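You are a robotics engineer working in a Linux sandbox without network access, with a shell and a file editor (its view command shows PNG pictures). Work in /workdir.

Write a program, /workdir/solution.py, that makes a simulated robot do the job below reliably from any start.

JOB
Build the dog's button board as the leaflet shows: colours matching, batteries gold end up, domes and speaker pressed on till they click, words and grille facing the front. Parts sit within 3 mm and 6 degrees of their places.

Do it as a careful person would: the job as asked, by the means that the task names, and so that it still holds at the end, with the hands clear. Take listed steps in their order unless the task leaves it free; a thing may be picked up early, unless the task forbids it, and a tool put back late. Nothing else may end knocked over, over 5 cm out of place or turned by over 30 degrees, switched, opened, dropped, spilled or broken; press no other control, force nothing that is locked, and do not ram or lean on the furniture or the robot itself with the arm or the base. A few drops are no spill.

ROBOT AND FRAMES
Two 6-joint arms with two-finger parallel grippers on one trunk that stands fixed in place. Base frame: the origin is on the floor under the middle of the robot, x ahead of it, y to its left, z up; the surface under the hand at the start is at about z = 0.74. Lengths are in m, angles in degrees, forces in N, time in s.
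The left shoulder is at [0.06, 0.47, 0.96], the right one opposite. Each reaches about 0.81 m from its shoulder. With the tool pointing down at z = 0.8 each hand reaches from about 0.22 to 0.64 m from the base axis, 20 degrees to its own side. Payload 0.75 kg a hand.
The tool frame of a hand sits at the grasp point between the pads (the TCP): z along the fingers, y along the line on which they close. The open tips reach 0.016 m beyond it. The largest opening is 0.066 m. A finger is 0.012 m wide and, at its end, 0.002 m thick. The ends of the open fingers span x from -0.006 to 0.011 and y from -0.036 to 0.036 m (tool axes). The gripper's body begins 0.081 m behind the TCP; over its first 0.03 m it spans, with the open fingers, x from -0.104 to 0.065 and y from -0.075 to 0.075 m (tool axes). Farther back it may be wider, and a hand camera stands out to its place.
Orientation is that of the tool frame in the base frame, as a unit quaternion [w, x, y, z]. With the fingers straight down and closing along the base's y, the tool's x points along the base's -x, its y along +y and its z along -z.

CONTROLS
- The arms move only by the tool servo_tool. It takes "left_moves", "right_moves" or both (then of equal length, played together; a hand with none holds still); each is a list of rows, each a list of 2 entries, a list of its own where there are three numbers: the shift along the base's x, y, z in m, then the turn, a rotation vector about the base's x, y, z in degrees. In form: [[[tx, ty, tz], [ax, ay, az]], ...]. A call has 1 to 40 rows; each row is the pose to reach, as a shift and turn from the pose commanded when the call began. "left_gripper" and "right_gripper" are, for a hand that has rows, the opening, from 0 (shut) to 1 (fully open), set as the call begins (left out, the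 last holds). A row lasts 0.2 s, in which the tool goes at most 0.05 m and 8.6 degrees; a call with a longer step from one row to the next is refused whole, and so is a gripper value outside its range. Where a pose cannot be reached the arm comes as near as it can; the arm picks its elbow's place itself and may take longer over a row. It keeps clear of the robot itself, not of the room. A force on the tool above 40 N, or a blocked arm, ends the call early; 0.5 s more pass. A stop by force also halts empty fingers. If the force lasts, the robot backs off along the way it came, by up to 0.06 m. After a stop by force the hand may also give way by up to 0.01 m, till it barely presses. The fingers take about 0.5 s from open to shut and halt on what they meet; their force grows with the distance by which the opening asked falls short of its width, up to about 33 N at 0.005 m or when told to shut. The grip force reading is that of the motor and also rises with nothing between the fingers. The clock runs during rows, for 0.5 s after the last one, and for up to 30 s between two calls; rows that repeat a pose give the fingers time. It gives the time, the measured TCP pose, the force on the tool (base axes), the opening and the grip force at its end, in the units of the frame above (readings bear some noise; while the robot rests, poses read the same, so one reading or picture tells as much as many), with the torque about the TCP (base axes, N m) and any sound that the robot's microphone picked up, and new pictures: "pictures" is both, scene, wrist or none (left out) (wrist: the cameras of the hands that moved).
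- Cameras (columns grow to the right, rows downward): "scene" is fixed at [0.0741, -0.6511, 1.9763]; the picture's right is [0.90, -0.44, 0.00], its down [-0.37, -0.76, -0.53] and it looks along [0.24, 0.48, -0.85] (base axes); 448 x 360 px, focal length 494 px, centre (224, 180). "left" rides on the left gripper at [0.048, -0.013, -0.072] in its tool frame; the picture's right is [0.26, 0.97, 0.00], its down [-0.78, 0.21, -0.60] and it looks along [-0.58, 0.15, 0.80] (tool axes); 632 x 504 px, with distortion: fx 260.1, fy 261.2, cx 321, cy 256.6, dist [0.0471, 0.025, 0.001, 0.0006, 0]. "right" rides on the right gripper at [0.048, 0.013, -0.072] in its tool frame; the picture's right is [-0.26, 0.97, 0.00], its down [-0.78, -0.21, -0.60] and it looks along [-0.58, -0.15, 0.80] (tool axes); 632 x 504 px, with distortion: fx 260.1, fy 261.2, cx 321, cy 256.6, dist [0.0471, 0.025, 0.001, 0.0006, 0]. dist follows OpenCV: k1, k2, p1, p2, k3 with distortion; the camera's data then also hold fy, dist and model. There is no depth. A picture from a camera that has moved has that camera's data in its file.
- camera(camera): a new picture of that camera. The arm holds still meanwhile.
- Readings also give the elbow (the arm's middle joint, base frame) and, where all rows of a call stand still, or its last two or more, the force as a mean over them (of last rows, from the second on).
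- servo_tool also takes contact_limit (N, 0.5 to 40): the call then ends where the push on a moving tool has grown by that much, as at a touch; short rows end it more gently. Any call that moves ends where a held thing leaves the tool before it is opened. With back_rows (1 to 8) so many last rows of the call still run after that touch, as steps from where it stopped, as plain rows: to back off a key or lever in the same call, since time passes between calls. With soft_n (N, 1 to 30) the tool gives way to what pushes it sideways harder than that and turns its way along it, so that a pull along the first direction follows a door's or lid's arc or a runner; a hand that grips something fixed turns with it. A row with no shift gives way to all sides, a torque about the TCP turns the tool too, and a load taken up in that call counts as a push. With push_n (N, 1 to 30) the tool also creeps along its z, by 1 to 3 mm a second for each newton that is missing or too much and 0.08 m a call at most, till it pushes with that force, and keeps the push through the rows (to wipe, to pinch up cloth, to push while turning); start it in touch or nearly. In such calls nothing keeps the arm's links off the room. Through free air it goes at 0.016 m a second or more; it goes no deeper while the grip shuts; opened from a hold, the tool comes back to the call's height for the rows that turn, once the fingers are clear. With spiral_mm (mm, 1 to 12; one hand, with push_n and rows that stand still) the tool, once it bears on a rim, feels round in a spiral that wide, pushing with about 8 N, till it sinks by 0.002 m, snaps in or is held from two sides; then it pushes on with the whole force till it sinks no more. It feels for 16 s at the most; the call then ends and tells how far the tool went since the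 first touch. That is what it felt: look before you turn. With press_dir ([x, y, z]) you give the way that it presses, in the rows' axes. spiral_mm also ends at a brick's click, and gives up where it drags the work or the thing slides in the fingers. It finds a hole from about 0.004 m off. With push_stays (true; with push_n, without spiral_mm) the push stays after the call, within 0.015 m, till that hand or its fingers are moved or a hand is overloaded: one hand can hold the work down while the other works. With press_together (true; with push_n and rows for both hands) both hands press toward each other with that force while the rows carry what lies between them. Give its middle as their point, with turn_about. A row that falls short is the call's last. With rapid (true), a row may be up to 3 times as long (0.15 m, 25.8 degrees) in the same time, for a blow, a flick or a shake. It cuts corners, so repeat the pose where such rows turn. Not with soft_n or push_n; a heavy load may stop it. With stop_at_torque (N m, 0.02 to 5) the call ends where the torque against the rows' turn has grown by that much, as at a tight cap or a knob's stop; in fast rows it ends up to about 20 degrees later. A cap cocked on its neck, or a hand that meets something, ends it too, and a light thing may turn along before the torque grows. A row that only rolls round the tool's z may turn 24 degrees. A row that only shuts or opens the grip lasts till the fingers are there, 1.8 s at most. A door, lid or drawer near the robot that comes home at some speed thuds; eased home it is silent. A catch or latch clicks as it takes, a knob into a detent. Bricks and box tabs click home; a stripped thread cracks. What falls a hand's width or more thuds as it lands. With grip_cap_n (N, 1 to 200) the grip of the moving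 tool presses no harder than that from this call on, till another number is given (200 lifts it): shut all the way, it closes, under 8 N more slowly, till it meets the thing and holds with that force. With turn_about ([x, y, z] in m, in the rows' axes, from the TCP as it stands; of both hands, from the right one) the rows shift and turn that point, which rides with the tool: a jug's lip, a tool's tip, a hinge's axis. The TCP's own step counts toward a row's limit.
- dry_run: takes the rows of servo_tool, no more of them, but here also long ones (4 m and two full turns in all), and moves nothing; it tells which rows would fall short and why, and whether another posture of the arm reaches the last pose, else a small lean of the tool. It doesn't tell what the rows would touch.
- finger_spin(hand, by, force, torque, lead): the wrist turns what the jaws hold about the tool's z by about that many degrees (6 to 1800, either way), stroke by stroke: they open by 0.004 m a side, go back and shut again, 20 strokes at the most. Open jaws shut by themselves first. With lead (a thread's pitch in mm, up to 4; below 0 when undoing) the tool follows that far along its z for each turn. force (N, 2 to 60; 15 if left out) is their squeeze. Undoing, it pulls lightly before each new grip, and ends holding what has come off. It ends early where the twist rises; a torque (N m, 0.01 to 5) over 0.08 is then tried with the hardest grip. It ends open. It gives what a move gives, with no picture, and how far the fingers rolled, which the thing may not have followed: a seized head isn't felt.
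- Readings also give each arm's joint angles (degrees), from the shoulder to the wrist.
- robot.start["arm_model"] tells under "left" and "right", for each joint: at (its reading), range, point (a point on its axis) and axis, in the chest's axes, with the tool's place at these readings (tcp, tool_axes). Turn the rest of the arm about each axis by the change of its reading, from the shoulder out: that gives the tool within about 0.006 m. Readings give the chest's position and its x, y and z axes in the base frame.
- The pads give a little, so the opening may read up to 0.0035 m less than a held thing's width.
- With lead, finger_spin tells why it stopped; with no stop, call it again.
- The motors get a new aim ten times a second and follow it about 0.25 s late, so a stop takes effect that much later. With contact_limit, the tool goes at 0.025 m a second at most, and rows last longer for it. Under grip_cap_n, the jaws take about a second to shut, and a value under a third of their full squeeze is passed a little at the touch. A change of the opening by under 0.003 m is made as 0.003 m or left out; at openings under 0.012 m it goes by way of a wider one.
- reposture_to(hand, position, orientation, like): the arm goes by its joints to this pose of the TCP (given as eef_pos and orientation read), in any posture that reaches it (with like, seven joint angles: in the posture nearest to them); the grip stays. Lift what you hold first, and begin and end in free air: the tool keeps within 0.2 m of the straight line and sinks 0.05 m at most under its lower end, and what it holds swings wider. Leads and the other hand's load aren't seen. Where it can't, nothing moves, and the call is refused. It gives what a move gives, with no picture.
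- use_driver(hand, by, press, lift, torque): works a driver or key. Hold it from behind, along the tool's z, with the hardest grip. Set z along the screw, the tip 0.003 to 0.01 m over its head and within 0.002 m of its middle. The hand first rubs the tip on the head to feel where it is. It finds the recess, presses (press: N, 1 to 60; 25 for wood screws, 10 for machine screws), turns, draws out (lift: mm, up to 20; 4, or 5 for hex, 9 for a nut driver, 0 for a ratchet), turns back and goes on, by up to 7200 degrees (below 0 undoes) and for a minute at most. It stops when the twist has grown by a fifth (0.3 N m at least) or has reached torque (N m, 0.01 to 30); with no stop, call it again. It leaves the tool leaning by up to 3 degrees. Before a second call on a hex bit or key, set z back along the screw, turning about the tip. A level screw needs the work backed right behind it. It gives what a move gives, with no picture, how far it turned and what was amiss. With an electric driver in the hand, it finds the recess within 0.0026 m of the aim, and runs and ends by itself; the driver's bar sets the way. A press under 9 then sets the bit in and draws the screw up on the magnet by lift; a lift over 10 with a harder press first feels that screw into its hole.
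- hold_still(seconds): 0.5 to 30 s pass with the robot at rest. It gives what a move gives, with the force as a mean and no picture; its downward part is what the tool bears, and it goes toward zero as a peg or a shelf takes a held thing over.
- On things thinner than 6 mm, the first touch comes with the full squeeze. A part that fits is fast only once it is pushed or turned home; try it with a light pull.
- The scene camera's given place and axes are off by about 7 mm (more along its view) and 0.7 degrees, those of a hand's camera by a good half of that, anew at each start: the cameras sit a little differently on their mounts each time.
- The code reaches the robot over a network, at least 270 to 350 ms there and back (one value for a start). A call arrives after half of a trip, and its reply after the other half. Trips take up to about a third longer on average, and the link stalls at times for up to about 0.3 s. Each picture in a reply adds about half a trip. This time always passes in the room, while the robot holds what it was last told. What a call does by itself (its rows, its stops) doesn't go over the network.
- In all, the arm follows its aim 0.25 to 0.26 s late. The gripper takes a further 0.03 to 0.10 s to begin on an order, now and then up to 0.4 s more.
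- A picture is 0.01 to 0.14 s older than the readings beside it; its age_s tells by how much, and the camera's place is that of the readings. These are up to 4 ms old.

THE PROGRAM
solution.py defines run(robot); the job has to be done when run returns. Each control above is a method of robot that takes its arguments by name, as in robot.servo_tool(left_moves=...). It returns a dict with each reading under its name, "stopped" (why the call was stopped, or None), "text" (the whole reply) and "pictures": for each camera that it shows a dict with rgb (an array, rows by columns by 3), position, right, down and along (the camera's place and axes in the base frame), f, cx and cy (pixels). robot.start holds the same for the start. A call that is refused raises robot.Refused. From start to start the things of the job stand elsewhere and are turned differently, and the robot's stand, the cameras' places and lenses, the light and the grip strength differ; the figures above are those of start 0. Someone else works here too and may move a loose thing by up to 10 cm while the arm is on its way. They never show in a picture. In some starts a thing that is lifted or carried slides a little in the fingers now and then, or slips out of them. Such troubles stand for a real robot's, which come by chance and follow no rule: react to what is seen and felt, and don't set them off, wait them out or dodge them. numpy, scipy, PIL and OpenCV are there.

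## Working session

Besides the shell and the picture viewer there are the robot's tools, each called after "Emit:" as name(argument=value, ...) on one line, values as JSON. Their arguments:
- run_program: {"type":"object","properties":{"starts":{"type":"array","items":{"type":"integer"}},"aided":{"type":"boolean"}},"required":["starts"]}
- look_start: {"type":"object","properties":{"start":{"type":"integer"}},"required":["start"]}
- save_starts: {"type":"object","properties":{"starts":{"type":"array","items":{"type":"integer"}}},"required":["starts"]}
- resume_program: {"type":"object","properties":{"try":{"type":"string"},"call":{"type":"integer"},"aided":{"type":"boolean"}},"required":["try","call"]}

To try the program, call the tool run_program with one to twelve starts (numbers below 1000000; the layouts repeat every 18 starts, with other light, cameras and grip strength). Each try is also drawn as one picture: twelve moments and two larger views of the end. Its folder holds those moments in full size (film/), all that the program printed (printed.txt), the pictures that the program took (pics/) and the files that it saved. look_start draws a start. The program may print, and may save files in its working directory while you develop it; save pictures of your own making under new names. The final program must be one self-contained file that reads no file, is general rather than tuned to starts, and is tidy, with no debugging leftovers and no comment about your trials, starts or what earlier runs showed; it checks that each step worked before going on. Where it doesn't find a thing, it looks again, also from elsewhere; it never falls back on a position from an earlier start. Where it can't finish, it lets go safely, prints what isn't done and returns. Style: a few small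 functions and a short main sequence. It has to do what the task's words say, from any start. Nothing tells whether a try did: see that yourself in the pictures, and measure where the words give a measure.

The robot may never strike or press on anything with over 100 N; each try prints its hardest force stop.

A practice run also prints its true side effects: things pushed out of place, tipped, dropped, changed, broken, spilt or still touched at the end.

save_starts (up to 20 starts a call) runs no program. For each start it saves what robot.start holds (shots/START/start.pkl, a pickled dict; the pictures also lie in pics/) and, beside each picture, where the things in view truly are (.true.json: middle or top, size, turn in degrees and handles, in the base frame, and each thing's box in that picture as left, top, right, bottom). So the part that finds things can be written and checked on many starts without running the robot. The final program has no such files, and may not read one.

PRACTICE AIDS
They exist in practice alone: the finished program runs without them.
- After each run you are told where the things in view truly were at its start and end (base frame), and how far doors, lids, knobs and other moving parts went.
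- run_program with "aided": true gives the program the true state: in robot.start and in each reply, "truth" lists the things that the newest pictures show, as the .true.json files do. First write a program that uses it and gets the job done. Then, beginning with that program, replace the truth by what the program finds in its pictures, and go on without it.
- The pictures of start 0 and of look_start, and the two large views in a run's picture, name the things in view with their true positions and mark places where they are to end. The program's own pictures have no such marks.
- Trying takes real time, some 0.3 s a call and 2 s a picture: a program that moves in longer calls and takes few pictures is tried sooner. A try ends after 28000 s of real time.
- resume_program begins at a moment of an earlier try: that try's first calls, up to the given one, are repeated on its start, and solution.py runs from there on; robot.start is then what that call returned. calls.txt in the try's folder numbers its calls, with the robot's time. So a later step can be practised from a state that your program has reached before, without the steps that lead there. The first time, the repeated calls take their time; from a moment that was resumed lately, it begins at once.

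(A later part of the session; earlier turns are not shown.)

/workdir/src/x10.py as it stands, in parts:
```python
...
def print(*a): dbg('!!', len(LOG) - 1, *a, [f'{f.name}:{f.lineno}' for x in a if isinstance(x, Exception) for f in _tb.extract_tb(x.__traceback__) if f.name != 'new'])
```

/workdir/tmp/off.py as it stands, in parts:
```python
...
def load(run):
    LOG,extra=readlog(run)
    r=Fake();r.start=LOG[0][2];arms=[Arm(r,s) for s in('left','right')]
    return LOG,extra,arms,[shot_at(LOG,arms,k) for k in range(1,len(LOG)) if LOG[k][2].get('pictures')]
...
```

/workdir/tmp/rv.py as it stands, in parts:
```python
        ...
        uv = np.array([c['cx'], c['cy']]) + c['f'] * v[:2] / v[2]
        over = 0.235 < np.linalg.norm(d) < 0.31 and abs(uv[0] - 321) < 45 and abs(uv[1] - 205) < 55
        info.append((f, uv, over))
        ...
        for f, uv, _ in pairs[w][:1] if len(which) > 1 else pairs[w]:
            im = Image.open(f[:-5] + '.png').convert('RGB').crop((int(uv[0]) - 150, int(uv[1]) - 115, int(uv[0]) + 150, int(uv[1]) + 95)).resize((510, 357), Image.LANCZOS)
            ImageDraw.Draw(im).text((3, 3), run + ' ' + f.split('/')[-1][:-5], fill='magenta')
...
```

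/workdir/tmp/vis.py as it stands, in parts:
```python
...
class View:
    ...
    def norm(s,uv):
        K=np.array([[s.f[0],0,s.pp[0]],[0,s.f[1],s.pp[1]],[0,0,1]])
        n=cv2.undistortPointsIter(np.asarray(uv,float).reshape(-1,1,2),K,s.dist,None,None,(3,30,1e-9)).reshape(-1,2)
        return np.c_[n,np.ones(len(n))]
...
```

```bash
cd /workdir && python3 - <<'EOF'
import glob, json, numpy as np
P=np.array([0.464-0.021,-0.006,0.765])
files = sorted(glob.glob('runs/039_start101/pics/*_*.json'), key=lambda f: int(f.split('/')[-1].split('_')[0]))
for f in files[-12:]:
    c=json.load(open(f)); d=P-np.array(c['position']); v=np.array([d@c['right'],d@c['down'],d@c['along']])
    print(f.split('/')[-1], np.linalg.norm(d).round(3), (np.array([c['cx'],c['cy']])+c['f']*v[:2]/v[2]).round())
EOF
```

```text
884_right.json 0.171 [518. 133.]
886_right.json 0.254 [311. 141.]
904_left.json 0.132 [ 109. -323.]
906_left.json 0.261 [328. 139.]
908_left.json 0.261 [331. 137.]
911_right.json 0.257 [312. 140.]
914_right.json 0.16 [ 427. -141.]
916_right.json 0.18 [494. 121.]
918_right.json 0.145 [446. 102.]
920_right.json 0.125 [309.  31.]
923_left.json 0.266 [331. 138.]
926_right.json 0.26 [315. 136.]
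```

```bash
cd /workdir && sed -i 's/abs(uv\[1\] - 205) < 55/abs(uv[1] - 140) < 35/; s/int(uv\[1\]) - 115/int(uv[1]) - 110/; s/int(uv\[1\]) + 95/int(uv[1]) + 100/' tmp/rv.py && python3 tmp/rv.py 1,-1 039_start100:0.51:0.04 039_start101:0.464:-0.006 039_start102:0.519:0.14 039_start103:0.512:0.046 039_start104:0.458:0.088 039_start105:0.466:0.101
```

```text
039_start100 [('326_left', '329_right'), ('619_left', '622_right'), ('651_left', '655_right'), ('949_left', '952_right'), ('1014_left', '1017_right'), ('1028_left', '1031_right')]
039_start101 [('369_left', '372_right'), ('612_left', '615_right'), ('840_left', '843_right'), ('908_left', '911_right'), ('923_left', '926_right')]
039_start102 []Traceback (most recent call last):
  File "/workdir/tmp/rv.py", line 21, in <module>
    for f, uv, _ in pairs[w][:1] if len(which) > 1 else pairs[w]:
                    ~~~~~^^^
IndexError: list index out of range
```

```bash
cd /workdir && sed -i 's/over = .*/over = 0.22 < np.linalg.norm(d) < 0.33 and abs(uv[0] - 321) < 90 and abs(uv[1] - 150) < 75/' tmp/rv.py && python3 tmp/rv.py 1,-1 039_start100:0.51:0.04 039_start101:0.464:-0.006 039_start102:0.519:0.14 039_start103:0.512:0.046 039_start104:0.458:0.088 039_start105:0.466:0.101
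```

```text
039_start100 [('326_left', '329_right'), ('619_left', '622_right'), ('651_left', '655_right'), ('949_left', '952_right'), ('1014_left', '1017_right'), ('1028_left', '1031_right')]
039_start101 [('369_left', '372_right'), ('612_left', '615_right'), ('840_left', '843_right'), ('908_left', '911_right'), ('923_left', '926_right')]
039_start102 []Traceback (most recent call last):
  File "/workdir/tmp/rv.py", line 21, in <module>
    for f, uv, _ in pairs[w][:1] if len(which) > 1 else pairs[w]:
                    ~~~~~^^^
IndexError: list index out of range
```

```bash
cd /workdir && ls runs/039_start102/pics | wc -l; python3 - <<'EOF'
import glob, json, numpy as np
P=np.array([0.519-0.021,0.14,0.765])
files = sorted(glob.glob('runs/039_start102/pics/*_*.json'), key=lambda f: int(f.split('/')[-1].split('_')[0]))
for f in files[-12:]:
    c=json.load(open(f)); d=P-np.array(c['position']); v=np.array([d@c['right'],d@c['down'],d@c['along']])
    print(f.split('/')[-1], np.linalg.norm(d).round(3), (np.array([c['cx'],c['cy']])+c['f']*v[:2]/v[2]).round())
EOF
```

```text
326
939_left.json 0.175 [129. 179.]
941_left.json 0.256 [319. 137.]
957_left.json 0.135 [ 229. -283.]
959_left.json 0.257 [320. 135.]
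961_left.json 0.258 [320. 136.]
964_right.json 0.265 [348. 272.]
968_left.json 0.169 [ 245. -154.]
970_left.json 0.151 [394. 127.]
972_left.json 0.158 [234.  11.]
974_left.json 0.189 [143. 215.]
976_left.json 0.256 [319. 138.]
979_right.json 0.264 [348. 272.]
```

```bash
cd /workdir && sed -i 's/over = .*/over = 0.22 < np.linalg.norm(d) < 0.33 and abs(uv[0] - 321) < 90 and 80 < uv[1] < 320/' tmp/rv.py && python3 tmp/rv.py 1,-1 039_start100:0.51:0.04 039_start101:0.464:-0.006 039_start102:0.519:0.14 039_start103:0.512:0.046 039_start104:0.458:0.088 039_start105:0.466:0.101
```

```text
039_start100 [('326_left', '329_right'), ('619_left', '622_right'), ('651_left', '655_right'), ('949_left', '952_right'), ('1014_left', '1017_right'), ('1028_left', '1031_right')]
039_start101 [('369_left', '372_right'), ('612_left', '615_right'), ('840_left', '843_right'), ('908_left', '911_right'), ('923_left', '926_right')]
039_start102 [('319_left', '322_right'), ('561_left', '564_right'), ('895_left', '898_right'), ('961_left', '964_right'), ('976_left', '979_right')]
039_start103 [('349_left', '352_right'), ('602_left', '606_right'), ('626_left', '629_right'), ('929_left', '932_right'), ('1060_left', '1063_right'), ('1074_left', '1077_right')]
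039_start104 [('319_left', '323_right'), ('562_left', '565_right'), ('866_left', '870_right'), ('930_left', '933_right'), ('944_left', '948_right')]
039_start105 [('324_left', '328_right'), ('567_left', '570_right'), ('868_left', '871_right'), ('934_left', '937_right'), ('948_left', '951_right')]
```

View /workdir/tmp/a.png

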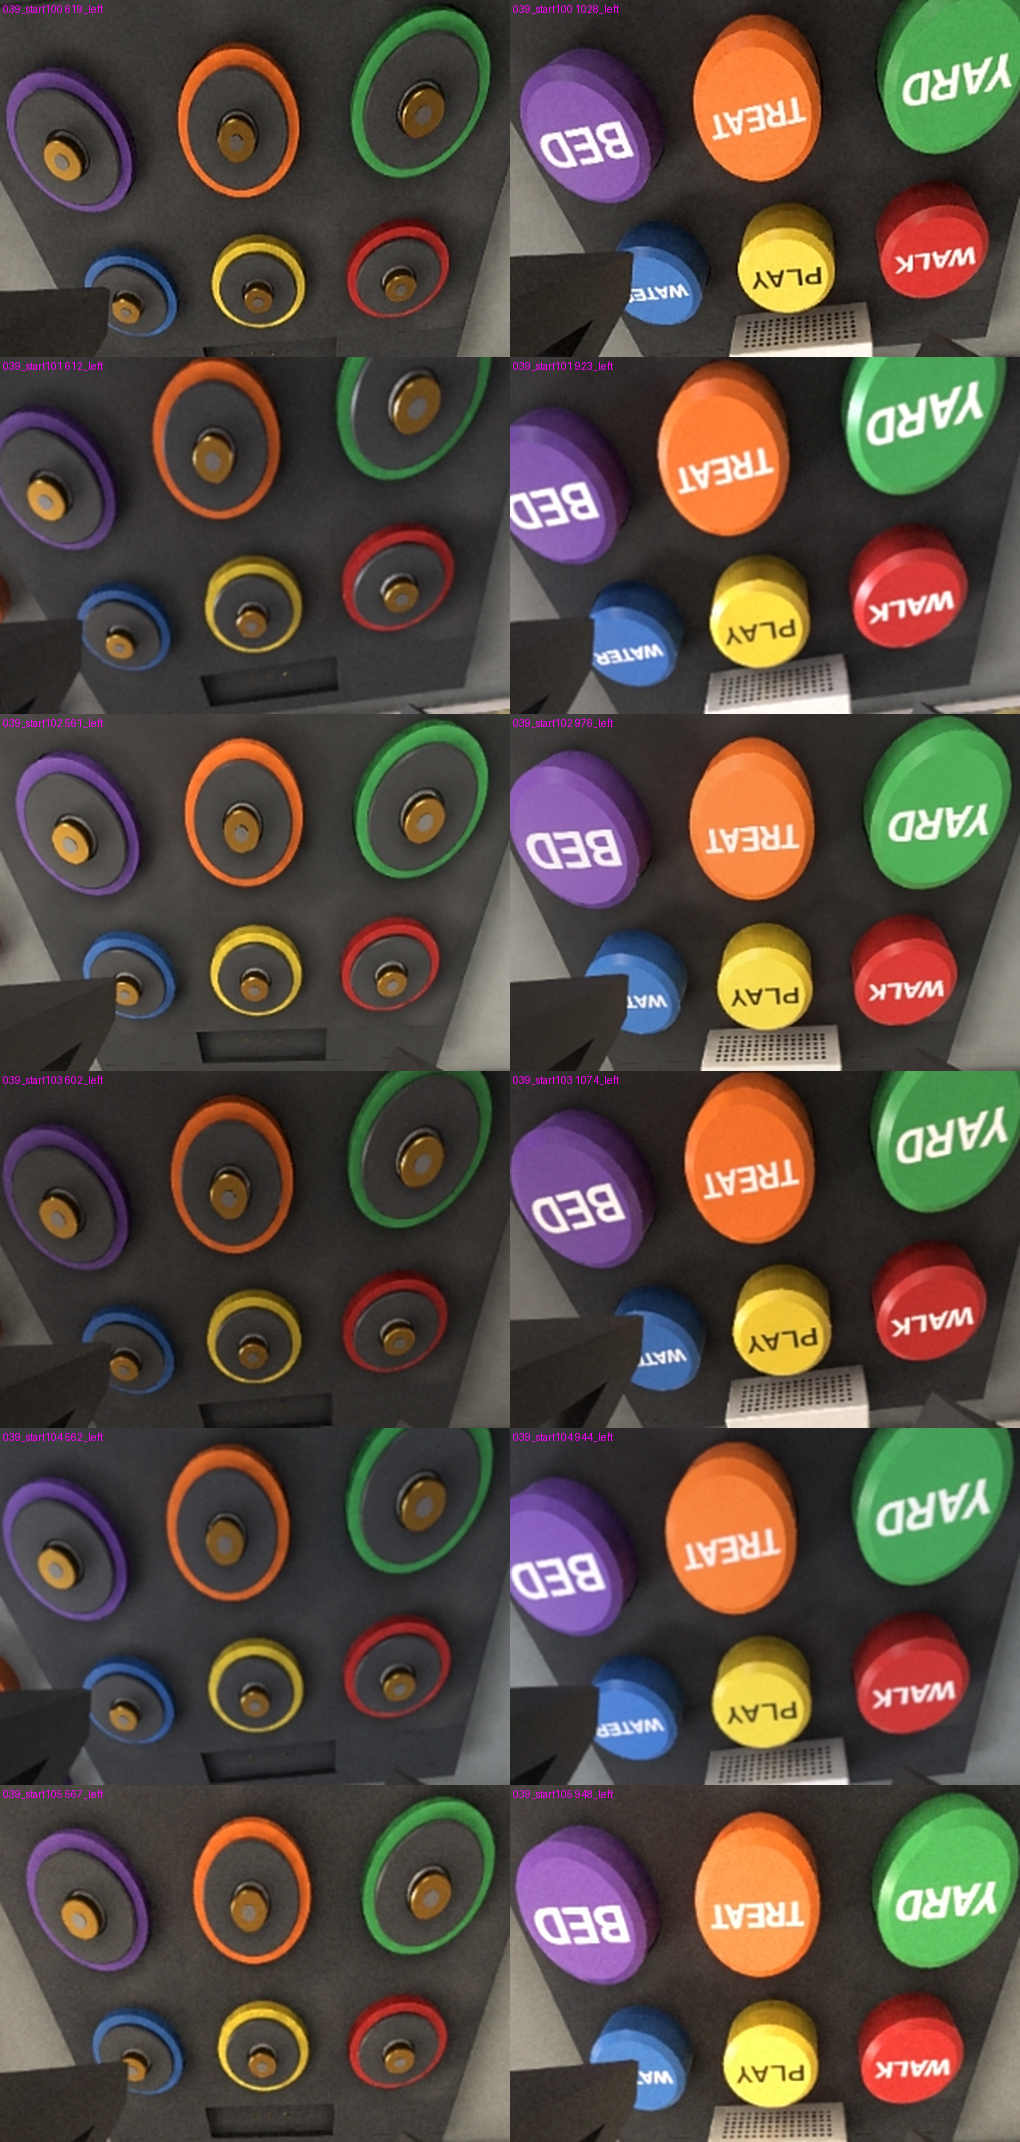

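Emit:
run_program(starts=[106,107,108,109,110,111])

```text
start 106: the program ran to its end; ended at 1547 s after 929 calls; force stops 0; side effects: none; picture: runs/040_start106/film.png
truly, at the start (base frame, m): button board middle [0.52, 0.047, 0.749], turned -92.0 degrees; red button base middle [0.598, 0.227, 0.75], turned -90.0 degrees; short battery middle [0.39, 0.259, 0.753], turned -21.0 degrees; yellow button base middle [0.463, 0.306, 0.75], turned 21.0 degrees; short battery middle [0.356, 0.322, 0.753], turned -174.0 degrees; blue button base middle [0.607, 0.336, 0.75], turned -34.0 degrees; short battery middle [0.327, 0.114, 0.753], turned 142.0 degrees; green button base middle [0.513, 0.227, 0.75], turned -90.0 degrees; short battery middle [0.335, -0.105, 0.753], turned -45.0 degrees; orange button base middle [0.403, 0.422, 0.75], turned -68.0 degrees; short battery middle [0.41, 0.201, 0.753], turned -9.0 degrees; purple button base middle [0.758, 0.353, 0.75], turned 80.0 degrees; short battery middle [0.364, -0.291, 0.753], turned 33.0 degrees; red dome middle [0.432, -0.246, 0.751], turned -68.0 degrees; yellow dome middle [0.611, -0.258, 0.751], turned -113.0 degrees; blue dome middle [0.427, -0.134, 0.751], turned -102.0 degrees
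truly, at the end (base frame, m): button board middle [0.512, 0.053, 0.749], turned -91.0 degrees; red button base middle [0.532, 0.131, 0.761], turned -110.0 degrees; yellow button base middle [0.53, 0.052, 0.761], turned 0.0 degrees; blue button base middle [0.528, -0.026, 0.761], turned -80.0 degrees; green button base middle [0.453, 0.132, 0.761], turned -101.0 degrees; orange button base middle [0.452, 0.054, 0.761], turned 180.0 degrees; purple button base middle [0.45, -0.025, 0.761], turned 31.0 degrees; red dome middle [0.532, 0.131, 0.778], turned -91.0 degrees; yellow dome middle [0.53, 0.052, 0.778], turned -91.0 degrees; blue dome middle [0.528, -0.026, 0.778], turned -92.0 degrees; green dome middle [0.453, 0.132, 0.778], turned -91.0 degrees; orange dome middle [0.452, 0.054, 0.778], turned -92.0 degrees; purple dome middle [0.45, -0.025, 0.778], turned -90.0 degrees; little speaker middle [0.59, 0.051, 0.774], turned -91.0 degrees; forked post middle [0.475, 0.457, 0.796], turned -92.0 degrees; forked post middle [0.475, 0.517, 0.796], turned -84.0 degrees
the fingers missed the red base

start 107: the program ran to its end; ended at 1350 s after 835 calls; force stops 0; side effects: none; picture: runs/040_start107/film.png
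truly, at the start (base frame, m): button board middle [0.42, 0.04, 0.749], turned -90.0 degrees; red button base middle [0.491, 0.216, 0.75], turned 8.0 degrees; short battery middle [0.291, 0.212, 0.753], turned 129.0 degrees; yellow button base middle [0.337, 0.314, 0.75], turned 150.0 degrees; short battery middle [0.225, -0.076, 0.753], turned -123.0 degrees; blue button base middle [0.355, 0.399, 0.75], turned 89.0 degrees; short battery middle [0.331, 0.208, 0.753], turned -160.0 degrees; green button base middle [0.456, 0.357, 0.75], turned 134.0 degrees; short battery middle [0.234, 0.208, 0.753], turned 153.0 degrees; orange button base middle [0.413, 0.222, 0.75], turned -76.0 degrees; short battery middle [0.318, -0.124, 0.753], turned 115.0 degrees; purple button base middle [0.542, 0.364, 0.75], turned -87.0 degrees; short battery middle [0.278, -0.294, 0.753], turned 159.0 degrees; red dome middle [0.34, -0.262, 0.751], turned -92.0 degrees; yellow dome middle [0.556, -0.251, 0.751], turned -120.0 degrees; blue dome middle [0.317, -0.185, 0.751], turned -94.0 degrees
truly, at the end (base frame, m): button board middle [0.42, 0.04, 0.749], turned -90.0 degrees; red button base middle [0.438, 0.117, 0.761], turned -3.0 degrees; yellow button base middle [0.437, 0.04, 0.761], turned 131.0 degrees; blue button base middle [0.439, -0.038, 0.761], turned -79.0 degrees; green button base middle [0.359, 0.117, 0.761], turned 116.0 degrees; orange button base middle [0.36, 0.039, 0.761], turned -99.0 degrees; purple button base middle [0.359, -0.039, 0.761], turned -136.0 degrees; red dome middle [0.438, 0.117, 0.778], turned -90.0 degrees; yellow dome middle [0.437, 0.04, 0.778], turned -91.0 degrees; blue dome middle [0.439, -0.038, 0.778], turned -90.0 degrees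; green dome middle [0.359, 0.117, 0.778], turned -89.0 degrees; orange dome middle [0.36, 0.039, 0.778], turned -89.0 degrees; purple dome middle [0.359, -0.039, 0.778], turned -89.0 degrees; little speaker middle [0.498, 0.04, 0.774], turned -90.0 degrees; forked post middle [0.375, 0.457, 0.796], turned -92.0 degrees; forked post middle [0.375, 0.517, 0.796], turned -84.0 degrees

start 108: the program ran to its end; ended at 1476 s after 899 calls; force stops 0; side effects: none; picture: runs/040_start108/film.png
truly, at the start (base frame, m): button board middle [0.52, -0.01, 0.749], turned -90.0 degrees; red button base middle [0.528, 0.161, 0.75], turned -83.0 degrees; short battery middle [0.423, 0.262, 0.753], turned 5.0 degrees; yellow button base middle [0.413, 0.175, 0.75], turned -7.0 degrees; short battery middle [0.322, 0.044, 0.753], turned -102.0 degrees; blue button base middle [0.66, 0.317, 0.75], turned -119.0 degrees; short battery middle [0.464, 0.242, 0.753], turned -163.0 degrees; green button base middle [0.536, 0.253, 0.75], turned -150.0 degrees; short battery middle [0.342, 0.262, 0.753], turned -103.0 degrees; orange button base middle [0.384, 0.379, 0.75], turned 113.0 degrees; short battery middle [0.47, 0.168, 0.753], turned -21.0 degrees; purple button base middle [0.561, 0.341, 0.75], turned -2.0 degrees; short battery middle [0.365, -0.192, 0.753], turned 132.0 degrees; red dome middle [0.428, -0.309, 0.751], turned -78.0 degrees; yellow dome middle [0.632, -0.312, 0.751], turned -115.0 degrees; blue dome middle [0.428, -0.189, 0.751], turned -79.0 degrees
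truly, at the end (base frame, m): button board middle [0.503, -0.026, 0.749], turned -92.0 degrees; red button base middle [0.524, 0.051, 0.761], turned -76.0 degrees; yellow button base middle [0.52, -0.027, 0.761], turned 2.0 degrees; blue button base middle [0.517, -0.105, 0.761], turned 149.0 degrees; green button base middle [0.446, 0.054, 0.761], turned -172.0 degrees; orange button base middle [0.442, -0.024, 0.761], turned 1.0 degrees; purple button base middle [0.439, -0.102, 0.761], turned -112.0 degrees; red dome middle [0.524, 0.051, 0.778], turned -93.0 degrees; yellow dome middle [0.52, -0.027, 0.778], turned -92.0 degrees; blue dome middle [0.517, -0.105, 0.778], turned -93.0 degrees; green dome middle [0.446, 0.054, 0.778], turned -92.0 degrees; orange dome middle [0.442, -0.024, 0.778], turned -92.0 degrees; purple dome middle [0.439, -0.102, 0.778], turned -94.0 degrees; little speaker middle [0.581, -0.029, 0.774], turned -92.0 degrees; forked post middle [0.475, 0.467, 0.796], turned -84.0 degrees; blue tube middle [0.43, 0.557, 0.786], turned -78.0 degrees

start 109: the program ran to its end; ended at 1476 s after 918 calls; force stops 0; side effects: none; picture: runs/040_start109/film.png
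truly, at the start (base frame, m): button board middle [0.499, 0.133, 0.749], turned -90.0 degrees; red button base middle [0.59, 0.305, 0.75], turned -83.0 degrees; short battery middle [0.343, 0.296, 0.753], turned 146.0 degrees; yellow button base middle [0.462, 0.328, 0.75], turned 111.0 degrees; short battery middle [0.308, 0.132, 0.753], turned 49.0 degrees; blue button base middle [0.588, 0.39, 0.75], turned 15.0 degrees; short battery middle [0.35, 0.351, 0.753], turned 110.0 degrees; green button base middle [0.489, 0.445, 0.75], turned 135.0 degrees; short battery middle [0.31, -0.016, 0.753], turned 26.0 degrees; orange button base middle [0.579, 0.48, 0.75], turned -161.0 degrees; short battery middle [0.329, -0.166, 0.753], turned 156.0 degrees; purple button base middle [0.379, 0.443, 0.75], turned -1.0 degrees; short battery middle [0.323, 0.093, 0.753], turned 145.0 degrees; red dome middle [0.431, -0.131, 0.751], turned -79.0 degrees; yellow dome middle [0.605, -0.167, 0.751], turned -88.0 degrees; blue dome middle [0.428, -0.047, 0.751], turned -88.0 degrees
truly, at the end (base frame, m): button board middle [0.497, 0.133, 0.749], turned -90.0 degrees; red button base middle [0.514, 0.211, 0.761], turned -72.0 degrees; yellow button base middle [0.514, 0.133, 0.761], turned 92.0 degrees; blue button base middle [0.515, 0.056, 0.761], turned -13.0 degrees; green button base middle [0.437, 0.211, 0.761], turned 95.0 degrees; orange button base middle [0.436, 0.133, 0.761], turned -170.0 degrees; purple button base middle [0.437, 0.054, 0.761], turned -41.0 degrees; red dome middle [0.514, 0.211, 0.778], turned -89.0 degrees; yellow dome middle [0.514, 0.133, 0.778], turned -90.0 degrees; blue dome middle [0.515, 0.056, 0.778], turned -88.0 degrees;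 green dome middle [0.437, 0.211, 0.778], turned -90.0 degrees; orange dome middle [0.436, 0.133, 0.778], turned -87.0 degrees; purple dome middle [0.437, 0.054, 0.778], turned -88.0 degrees; little speaker middle [0.575, 0.133, 0.774], turned -90.0 degrees; forked post middle [0.475, 0.557, 0.796], turned -92.0 degrees; forked post middle [0.475, 0.617, 0.796], turned -84.0 degrees

start 110: the program ran to its end; ended at 1628 s after 985 calls; force stops 1, the hardest at 41 N; side effects: none; picture: runs/040_start110/film.png
truly, at the start (base frame, m): button board middle [0.501, 0.083, 0.749], turned -91.0 degrees; red button base middle [0.591, 0.268, 0.75], turned -88.0 degrees; short battery middle [0.317, 0.314, 0.753], turned 93.0 degrees; yellow button base middle [0.407, 0.283, 0.75], turned 134.0 degrees; short battery middle [0.559, 0.428, 0.753], turned 106.0 degrees; blue button base middle [0.768, 0.365, 0.75], turned 60.0 degrees; short battery middle [0.313, 0.145, 0.753], turned 177.0 degrees; green button base middle [0.493, 0.263, 0.75], turned -83.0 degrees; short battery middle [0.303, 0.078, 0.753], turned -134.0 degrees; orange button base middle [0.595, 0.355, 0.75], turned 132.0 degrees; short battery middle [0.377, -0.199, 0.753], turned 3.0 degrees; purple button base middle [0.398, 0.402, 0.75], turned -166.0 degrees; short battery middle [0.319, -0.239, 0.753], turned -137.0 degrees; red dome middle [0.436, -0.183, 0.751], turned -70.0 degrees; yellow dome middle [0.621, -0.2, 0.751], turned -104.0 degrees; blue dome middle [0.428, -0.097, 0.751], turned -80.0 degrees
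truly, at the end (base frame, m): button board middle [0.497, 0.083, 0.749], turned -91.0 degrees; red button base middle [0.517, 0.161, 0.761], turned -108.0 degrees; yellow button base middle [0.516, 0.082, 0.761], turned 122.0 degrees; blue button base middle [0.513, 0.004, 0.761], turned 30.0 degrees; green button base middle [0.44, 0.162, 0.761], turned -95.0 degrees; orange button base middle [0.438, 0.084, 0.761], turned 92.0 degrees; purple button base middle [0.435, 0.006, 0.761], turned 152.0 degrees; red dome middle [0.517, 0.161, 0.778], turned -92.0 degrees; yellow dome middle [0.516, 0.082, 0.778], turned -91.0 degrees; blue dome middle [0.513, 0.004, 0.778], turned -91.0 degrees; green dome middle [0.44, 0.162, 0.778], turned -92.0 degrees; orange dome middle [0.438, 0.084, 0.778], turned -92.0 degrees; purple dome middle [0.435, 0.006, 0.778], turned -92.0 degrees; little speaker middle [0.575, 0.081, 0.774], turned -92.0 degrees; forked post middle [0.475, 0.507, 0.796], turned -92.0 degrees; forked post middle [0.475, 0.567, 0.796], turned -84.0 degrees

start 111: the program ran to its end; ended at 1653 s after 995 calls; force stops 3, the hardest at 54 N; side effects: none; picture: runs/040_start111/film.png
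truly, at the start (base frame, m): button board middle [0.405, 0.094, 0.749], turned -89.0 degrees; red button base middle [0.241, 0.332, 0.75], turned -115.0 degrees; short battery middle [0.418, 0.335, 0.753], turned 8.0 degrees; yellow button base middle [0.394, 0.271, 0.75], turned -89.0 degrees; short battery middle [0.258, 0.268, 0.753], turned 64.0 degrees; blue button base middle [0.637, 0.383, 0.75], turned 69.0 degrees; short battery middle [0.216, -0.046, 0.753], turned -36.0 degrees; green button base middle [0.493, 0.437, 0.75], turned 111.0 degrees; short battery middle [0.357, -0.217, 0.753], turned -92.0 degrees; orange button base middle [0.276, 0.485, 0.75], turned -162.0 degrees; short battery middle [0.206, -0.162, 0.753], turned 171.0 degrees; purple button base middle [0.327, 0.378, 0.75], turned -113.0 degrees; short battery middle [0.312, -0.066, 0.753], turned -100.0 degrees; red dome middle [0.297, -0.216, 0.751], turned -80.0 degrees; yellow dome middle [0.551, -0.203, 0.751], turned -96.0 degrees; blue dome middle [0.328, -0.129, 0.751], turned -75.0 degrees
truly, at the end (base frame, m): button board middle [0.402, 0.095, 0.749], turned -90.0 degrees; red button base middle [0.42, 0.173, 0.761], turned -153.0 degrees; yellow button base middle [0.42, 0.094, 0.761], turned -109.0 degrees; blue button base middle [0.421, 0.016, 0.761], turned 54.0 degrees; green button base middle [0.342, 0.172, 0.761], turned 90.0 degrees; orange button base middle [0.342, 0.093, 0.761], turned 168.0 degrees; purple button base middle [0.342, 0.016, 0.761], turned -152.0 degrees; red dome middle [0.42, 0.173, 0.778], turned -89.0 degrees; yellow dome middle [0.42, 0.094, 0.778], turned -90.0 degrees; blue dome middle [0.421, 0.016, 0.778], turned -89.0 degrees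; green dome middle [0.342, 0.172, 0.778], turned -91.0 degrees; orange dome middle [0.342, 0.093, 0.778], turned -89.0 degrees; purple dome middle [0.342, 0.016, 0.778], turned -89.0 degrees; little speaker middle [0.48, 0.095, 0.774], turned -90.0 degrees; forked post middle [0.375, 0.507, 0.796], turned -92.0 degrees; forked post middle [0.375, 0.567, 0.796], turned -84.0 degrees
stopped in row 15 (right hand): the force on the tool passed its limit at 40 N (the readings are from after the stop); the commanded pose is now the measured one
an arm was held back
stopped in row 19 (right hand): the arm was blocked; the commanded pose is now the measured one
stopped in row 15 (right hand): the arm was blocked; the commanded pose is now the measured one
stopped in row 16 (right hand): the force on the tool passed its limit at 40 N (the readings are from after the stop); the commanded pose is now the measured one
an arm was held back
stopped in row 19 (right hand): the arm was blocked; the commanded pose is now the measured one
stopped in row 16 (right hand): the force on the tool passed its limit at 54 N (the readings are from after the stop); the commanded pose is now the measured one
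stopped in row 15 (right hand): the arm was blocked; the commanded pose is now the measured one
an arm was held back
```

```bash
cd /workdir; python3 tmp/rv.py 1,-1 040_start106:0.515:0.05 040_start107:0.42:0.04 040_start108:0.51:-0.018 040_start109:0.497:0.133 040_start110:0.497:0.083 040_start111:0.402:0.095; cat src/b_arm.py
```

```text
040_start106 [('343_left', '346_right'), ('580_left', '583_right'), ('611_left', '615_right'), ('908_left', '911_right'), ('973_left', '976_right'), ('988_left', '991_right')]
040_start107 [('319_left', '322_right'), ('566_left', '569_right'), ('810_left', '813_right'), ('877_left', '880_right'), ('891_left', '895_right')]
040_start108 [('318_left', '322_right'), ('559_left', '563_right'), ('583_left', '586_right'), ('815_left', '818_right'), ('943_left', '946_right'), ('957_left', '960_right')]
040_start109 [('324_left', '327_right'), ('572_left', '575_right'), ('908_left', '911_right'), ('969_left', '973_right'), ('976_left', '979_right')]
040_start110 [('327_left', '331_right'), ('568_left', '571_right'), ('901_left', '904_right'), ('1030_left', '1033_right'), ('1044_left', '1047_right')]
040_start111 [('314_left', '317_right'), ('558_left', '561_right'), ('976_left', '979_right'), ('1041_left', '1044_right'), ('1055_left', '1058_right')]
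# ---------------------------------------------------------------- the arms

UPPER_ARM, FOREARM, HAND, REACH = (60.0, 0.0, 300.0), 300.0, 199.7, 598.5
LOWEST, HIGHEST = np.array([[-173, -102, 22, -173, 4, -173], [173, 70, 173, 173, 124, 173]])
SPARE = np.array([3, 1.2, 10, 8, 8, 13])            # what a planned pose leaves of a joint's range
PLAY = np.array([0.12, 1.0, 0.3, 0.1, 0.15, 0.1])   # a joint rests this far short of its command
SAG = 0.0025                                        # the shoulder sinks this much per mm of reach
STIFFNESS = np.array([43, 265, 227, 30, 100, 10])   # N m per radian
OPEN, HOVER = 66.0, 45.0


class Arm:
    """One arm. Its joint angles q are as read; `errors` turns them into true poses."""

    def __init__(self, robot, side):
        self.robot, self.side = robot, side
        self.shoulder = np.array([60.0, 470.0 if side == "left" else -470.0, 960.0])
        self.errors = np.zeros(18)      # six each for the joints, the camera's mount and the stand
        self.clicks = 0
        self.failed = []                # the tool's poses at the grips that came to nothing
        self.read(robot.start)
        self.command, self.leads = self.forward(self.q), np.zeros(6)

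    def forward(self, q):
        q = np.moveaxis(q, -1, 0)
        return (shift(*self.shoulder) @ turn(Z, q[0]) @ turn(Y, q[1]) @ shift(*UPPER_ARM)
                @ turn(Y, q[2]) @ shift(z=FOREARM) @ turn(Z, q[3]) @ turn(Y, q[4])
                @ turn(Z, q[5]) @ shift(z=HAND))

    def inverse(self, pose):
        wrist = pose[..., :3, 3] - HAND * pose[..., :3, 2] - self.shoulder
        upper, crank = norm(UPPER_ARM), np.arctan2(UPPER_ARM[0], UPPER_ARM[2])
        cosine = ((wrist ** 2).sum(-1) - upper ** 2 - FOREARM ** 2) / (2 * upper * FOREARM)
        bend = np.arccos(np.clip(cosine, -1, 1))
        lean = np.arctan2(norm(wrist[..., :2], axis=-1), wrist[..., 2]) - crank
        lean = lean - np.arctan2(FOREARM * np.sin(bend), upper + FOREARM * np.cos(bend))
        waist, shoulder, elbow = bearing(wrist), np.degrees(lean), np.degrees(bend + crank)
        m = turn(Y, -shoulder - elbow) @ turn(Z, -waist) @ pose
        return np.stack([waist, shoulder, elbow, bearing(m[..., :2, 2]),
                         np.degrees(np.arccos(np.clip(m[..., 2, 2], -1, 1))),
                         bearing(m[..., 2, :2] * [-1, 1])], -1)

    def joints(self, pose, spare=0):
        """Joint readings at which the tool truly has this pose; NaN where it is out of reach."""
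        q = self.inverse(inv(self.stand(self.errors)) @ pose) - self.errors[:6]
        return np.where(((q > LOWEST + spare) & (q < HIGHEST - spare)).all(-1, keepdims=True), q, np.nan)

    def reach(self, pose):
        q = self.joints(pose)
        if np.isnan(q).any():
            raise Trouble("a place is out of reach")
        return q

    def stand(self, errors):
        return moved(shift(*self.shoulder), errors[12:]) @ shift(*-self.shoulder)

    def tool(self, q=None, errors=None):
        """The tool's true pose, by default as it is now."""
        errors = self.errors if errors is None else errors
        return self.stand(errors) @ self.forward((self.q if q is None else q) + errors[:6])

    def heading(self, point):
        return bearing(point[..., :2] - self.shoulder[:2])

    def wrist(self, pose):
        """The wrist's x, y and z from the shoulder."""
        return np.moveaxis(pose[..., :3, 3] - HAND * pose[..., :3, 2] - self.shoulder - self.errors[12:15], -1, 0)

    def raised(self, pose, height, back=0.0):
        """The pose higher up, drawn towards the shoulder by back and as far as the reach demands."""
        x, y, z = self.wrist(pose)
        reach = np.maximum(norm([x, y, z], axis=0), REACH)
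        limit = np.sqrt(np.maximum(reach ** 2 - (z + height) ** 2, 0))
        inward = np.minimum(np.hypot(x, y) - back, limit) / np.hypot(x, y) - 1
        return shift(x * inward, y * inward, height) @ pose

    def over(self, pose, height):
        """The pose higher up, on a slope along which neither shoulder nor elbow has to turn back."""
        (x, y, z), forearm = self.wrist(pose), np.radians(self.inverse(pose)[1:3].sum())
        slope = np.clip(0.6 * z / np.hypot(x, y) + 0.4 / np.tan(forearm), -0.2, 0.2)
        return self.raised(pose, height, slope * max(height, 0))

    def read(self, reply):
        side = self.side
        pose = shift(*1000 * np.array(reply[side + "_eef_pos"]))
        pose[:3, :3] = Rotation.from_quat(np.roll(reply[side + "_orientation"], -1)).as_matrix()
        self.q, self.reply = self.inverse(pose), reply
        self.opening = 1000 * reply[side + "_opening"]
        self.force = np.array(reply[side + "_force"])
        self.clicks += any(sound in str(reply.get("heard")) for sound in ("snap", "click"))

    def call(self, control, **arguments):
        try:
            self.read(getattr(self.robot, control)(**arguments))
        except self.robot.Refused as reason:
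            raise Trouble(f"a move was refused: {reason}") from reason

    def send(self, poses, opening=None, **options):
        """Command these poses in turn. Returns why the call was stopped, or None."""
        rows = []
        for pose in poses:
            last = rows[-1] if rows else self.command
            step = gap(last, pose)
            count = 1 + int(max(norm(step[:3]) / 46, norm(step[3:]) / 8))
            rows += [moved(last, step * (k + 1) / count) for k in range(count)]
        if opening is not None:
            options[self.side + "_gripper"] = min(opening / OPEN, 1.0)
        for first in range(0, len(rows), 40):
            batch = rows[first:first + 40]
            steps = [gap(self.command, pose) for pose in batch]
            options[self.side + "_moves"] = [[list(s[:3] / 1000), list(s[3:])] for s in steps]
            self.call("servo_tool", **options)
            if stopped := self.reply["stopped"]:
                self.relax()
                return stopped
            self.command = batch[-1]
        return None

    def aim(self, q, last=None):
        """The command that brings the joints to q, coming from last, in spite of their sag and play."""
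        if last is not None:
            self.leads = np.clip(self.leads + (q - last) / 0.15, -1, 1)
        sag = SAG * norm(self.forward(q)[:2, 3] - self.shoulder[:2]) * np.eye(6)[1]
        return self.forward(q + PLAY * self.leads - sag)

    def path(self, start, end, step=30.0):
        """Poses from start to end, with the wrist on a straight line."""
        ends = []
        for pose in (start, end):
            wrist = pose[:3, 3] - HAND * pose[:3, 2]
            upright = turn(Z, -self.heading(wrist)) @ pose @ turn(Y, 180)
            angles = Rotation.from_matrix(upright[:3, :3]).as_euler("ZYX", degrees=True)
            ends.append(np.r_[wrist, angles[0] + self.heading(wrist), -angles[1], angles[2]])
        change = ends[1] - ends[0]
        count = 1 + int(max(norm(gap(start, end)[:3]), 5 * norm(change[3:])) / step)
        v = np.linspace(ends[0], ends[1], count + 1)[1:].T
        return shift(*v[:3]) @ downward(*v[3:]) @ shift(z=HAND)

    def move(self, *stops, step=30.0, **options):
        """Go through true tool poses."""
        self.reach(stops[-1])
        path = self.joints(np.concatenate([self.path(a, b, step) for a, b in zip((self.tool(),) + stops, stops)]))
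        path = path[~np.isnan(path[:, 0])]
        stopped = self.send(map(self.aim, path, [self.q, *path]), **options)
        if stopped or norm((self.tool() - stops[-1])[:3, 3]) > 30:
            self.relax()
            raise Trouble(stopped or "an arm was held back")

    def step(self, command):
        """Go a short way by the joints. That is steadier than the servo, and makes the command known."""
        quaternion = np.roll(Rotation.from_matrix(command[:3, :3]).as_quat(), 1)
        self.call("reposture_to", hand=self.side, position=list(command[:3, 3] / 1000),
                  orientation=list(quaternion), like=list(self.reply[self.side + "_joint angles"]))
        self.command = command

    def relax(self):
        """Stop pressing on anything."""
        self.step(self.aim(self.q))

    def creep(self, poses):
        for pose in poses:
            self.step(self.aim(self.reach(pose), self.q))

    def descend(self, goal, depth=0.0):
        """Step down the slope to a pose, then straight on by depth. Returns False if blocked.

        The wrist, which has little play, makes up for the sideways miss of each step.
        """
        if self.q[1] > self.reach(self.over(goal, 30))[1] + 0.3:        # the shoulder is too low to begin
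            self.creep([self.over(goal, 42)])
        self.leads = np.clip((self.reach(goal) - self.reach(self.over(goal, 4))) / 0.06, -1, 1)
        level = (self.tool() - goal)[Z, 3]
        height, trim = min(level - 2, 30), np.zeros(3)
        for gain in chain([0.5, 0.7], repeat(0.45)):
            height -= np.clip(level + depth, 2.5, 4)
            wrist = self.over(goal, height) @ shift(z=-HAND)
            swing = np.degrees(np.cross([0, 0, 1], trim) / (HAND * goal[Z, Z]))
            self.step(self.aim(self.reach(moved(wrist, np.r_[0, 0, 0, swing]) @ shift(z=HAND))))
            level = (self.tool() - goal)[Z, 3]
            if level < 1 - depth or level > height + 7:
                return level < 1 - depth
            trim += gain * (level > 0) * (self.over(goal, level) - self.tool())[:3, 3]

    def slide(self, x, y):
        """Shift the tool a little on its level, while the shoulder and the elbow rest."""
        light = np.eye(6)[[0, 3, 4, 5]]
        effects = np.transpose([gap(self.tool(), self.tool(self.q + joint)) for joint in light])
        weights = np.array([1, 1, 1, 0.3, 0.3, 3])
        change = np.linalg.lstsq(effects * weights[:, None], [x, y, 0, 0, 0, 0], rcond=None)[0] @ light
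        self.step(self.forward(self.inverse(self.command) + change + PLAY * np.sign(change) * light.sum(0)))

    def push(self, forces):
        """Bear straight down with each force in turn until something clicks or gives way, then ease off."""
        start, clicks, floor = self.q, self.clicks, self.tool()[Z, 3] - 7
        levers = (self.forward(start + np.eye(6) / 100) - self.forward(start))[:, Z, 3] * 100
        bend = -np.degrees(np.degrees(levers / 1000) / STIFFNESS)       # of the joints, per newton
        for newtons in forces:
            stopped = self.send([self.aim(start + newtons * bend, self.q)] * 3)
            if stopped or self.clicks > clicks or self.tool()[Z, 3] < floor:
                break
        self.relax()

    def feel(self):
        """Go straight down till the tool bears on something, then ease off."""
        self.send([self.command] * 10, push_n=10, press_dir=[0, 0, -1])
        self.relax()

    def rest(self, rows=1, **options):
        """Stand still, with the command drawn back into the joints' play so that they don't creep."""
        q = self.inverse(self.command) - PLAY * self.leads * 0.6
        self.leads = self.leads * 0.4
        return self.send([self.forward(q)] * rows, **options)
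```

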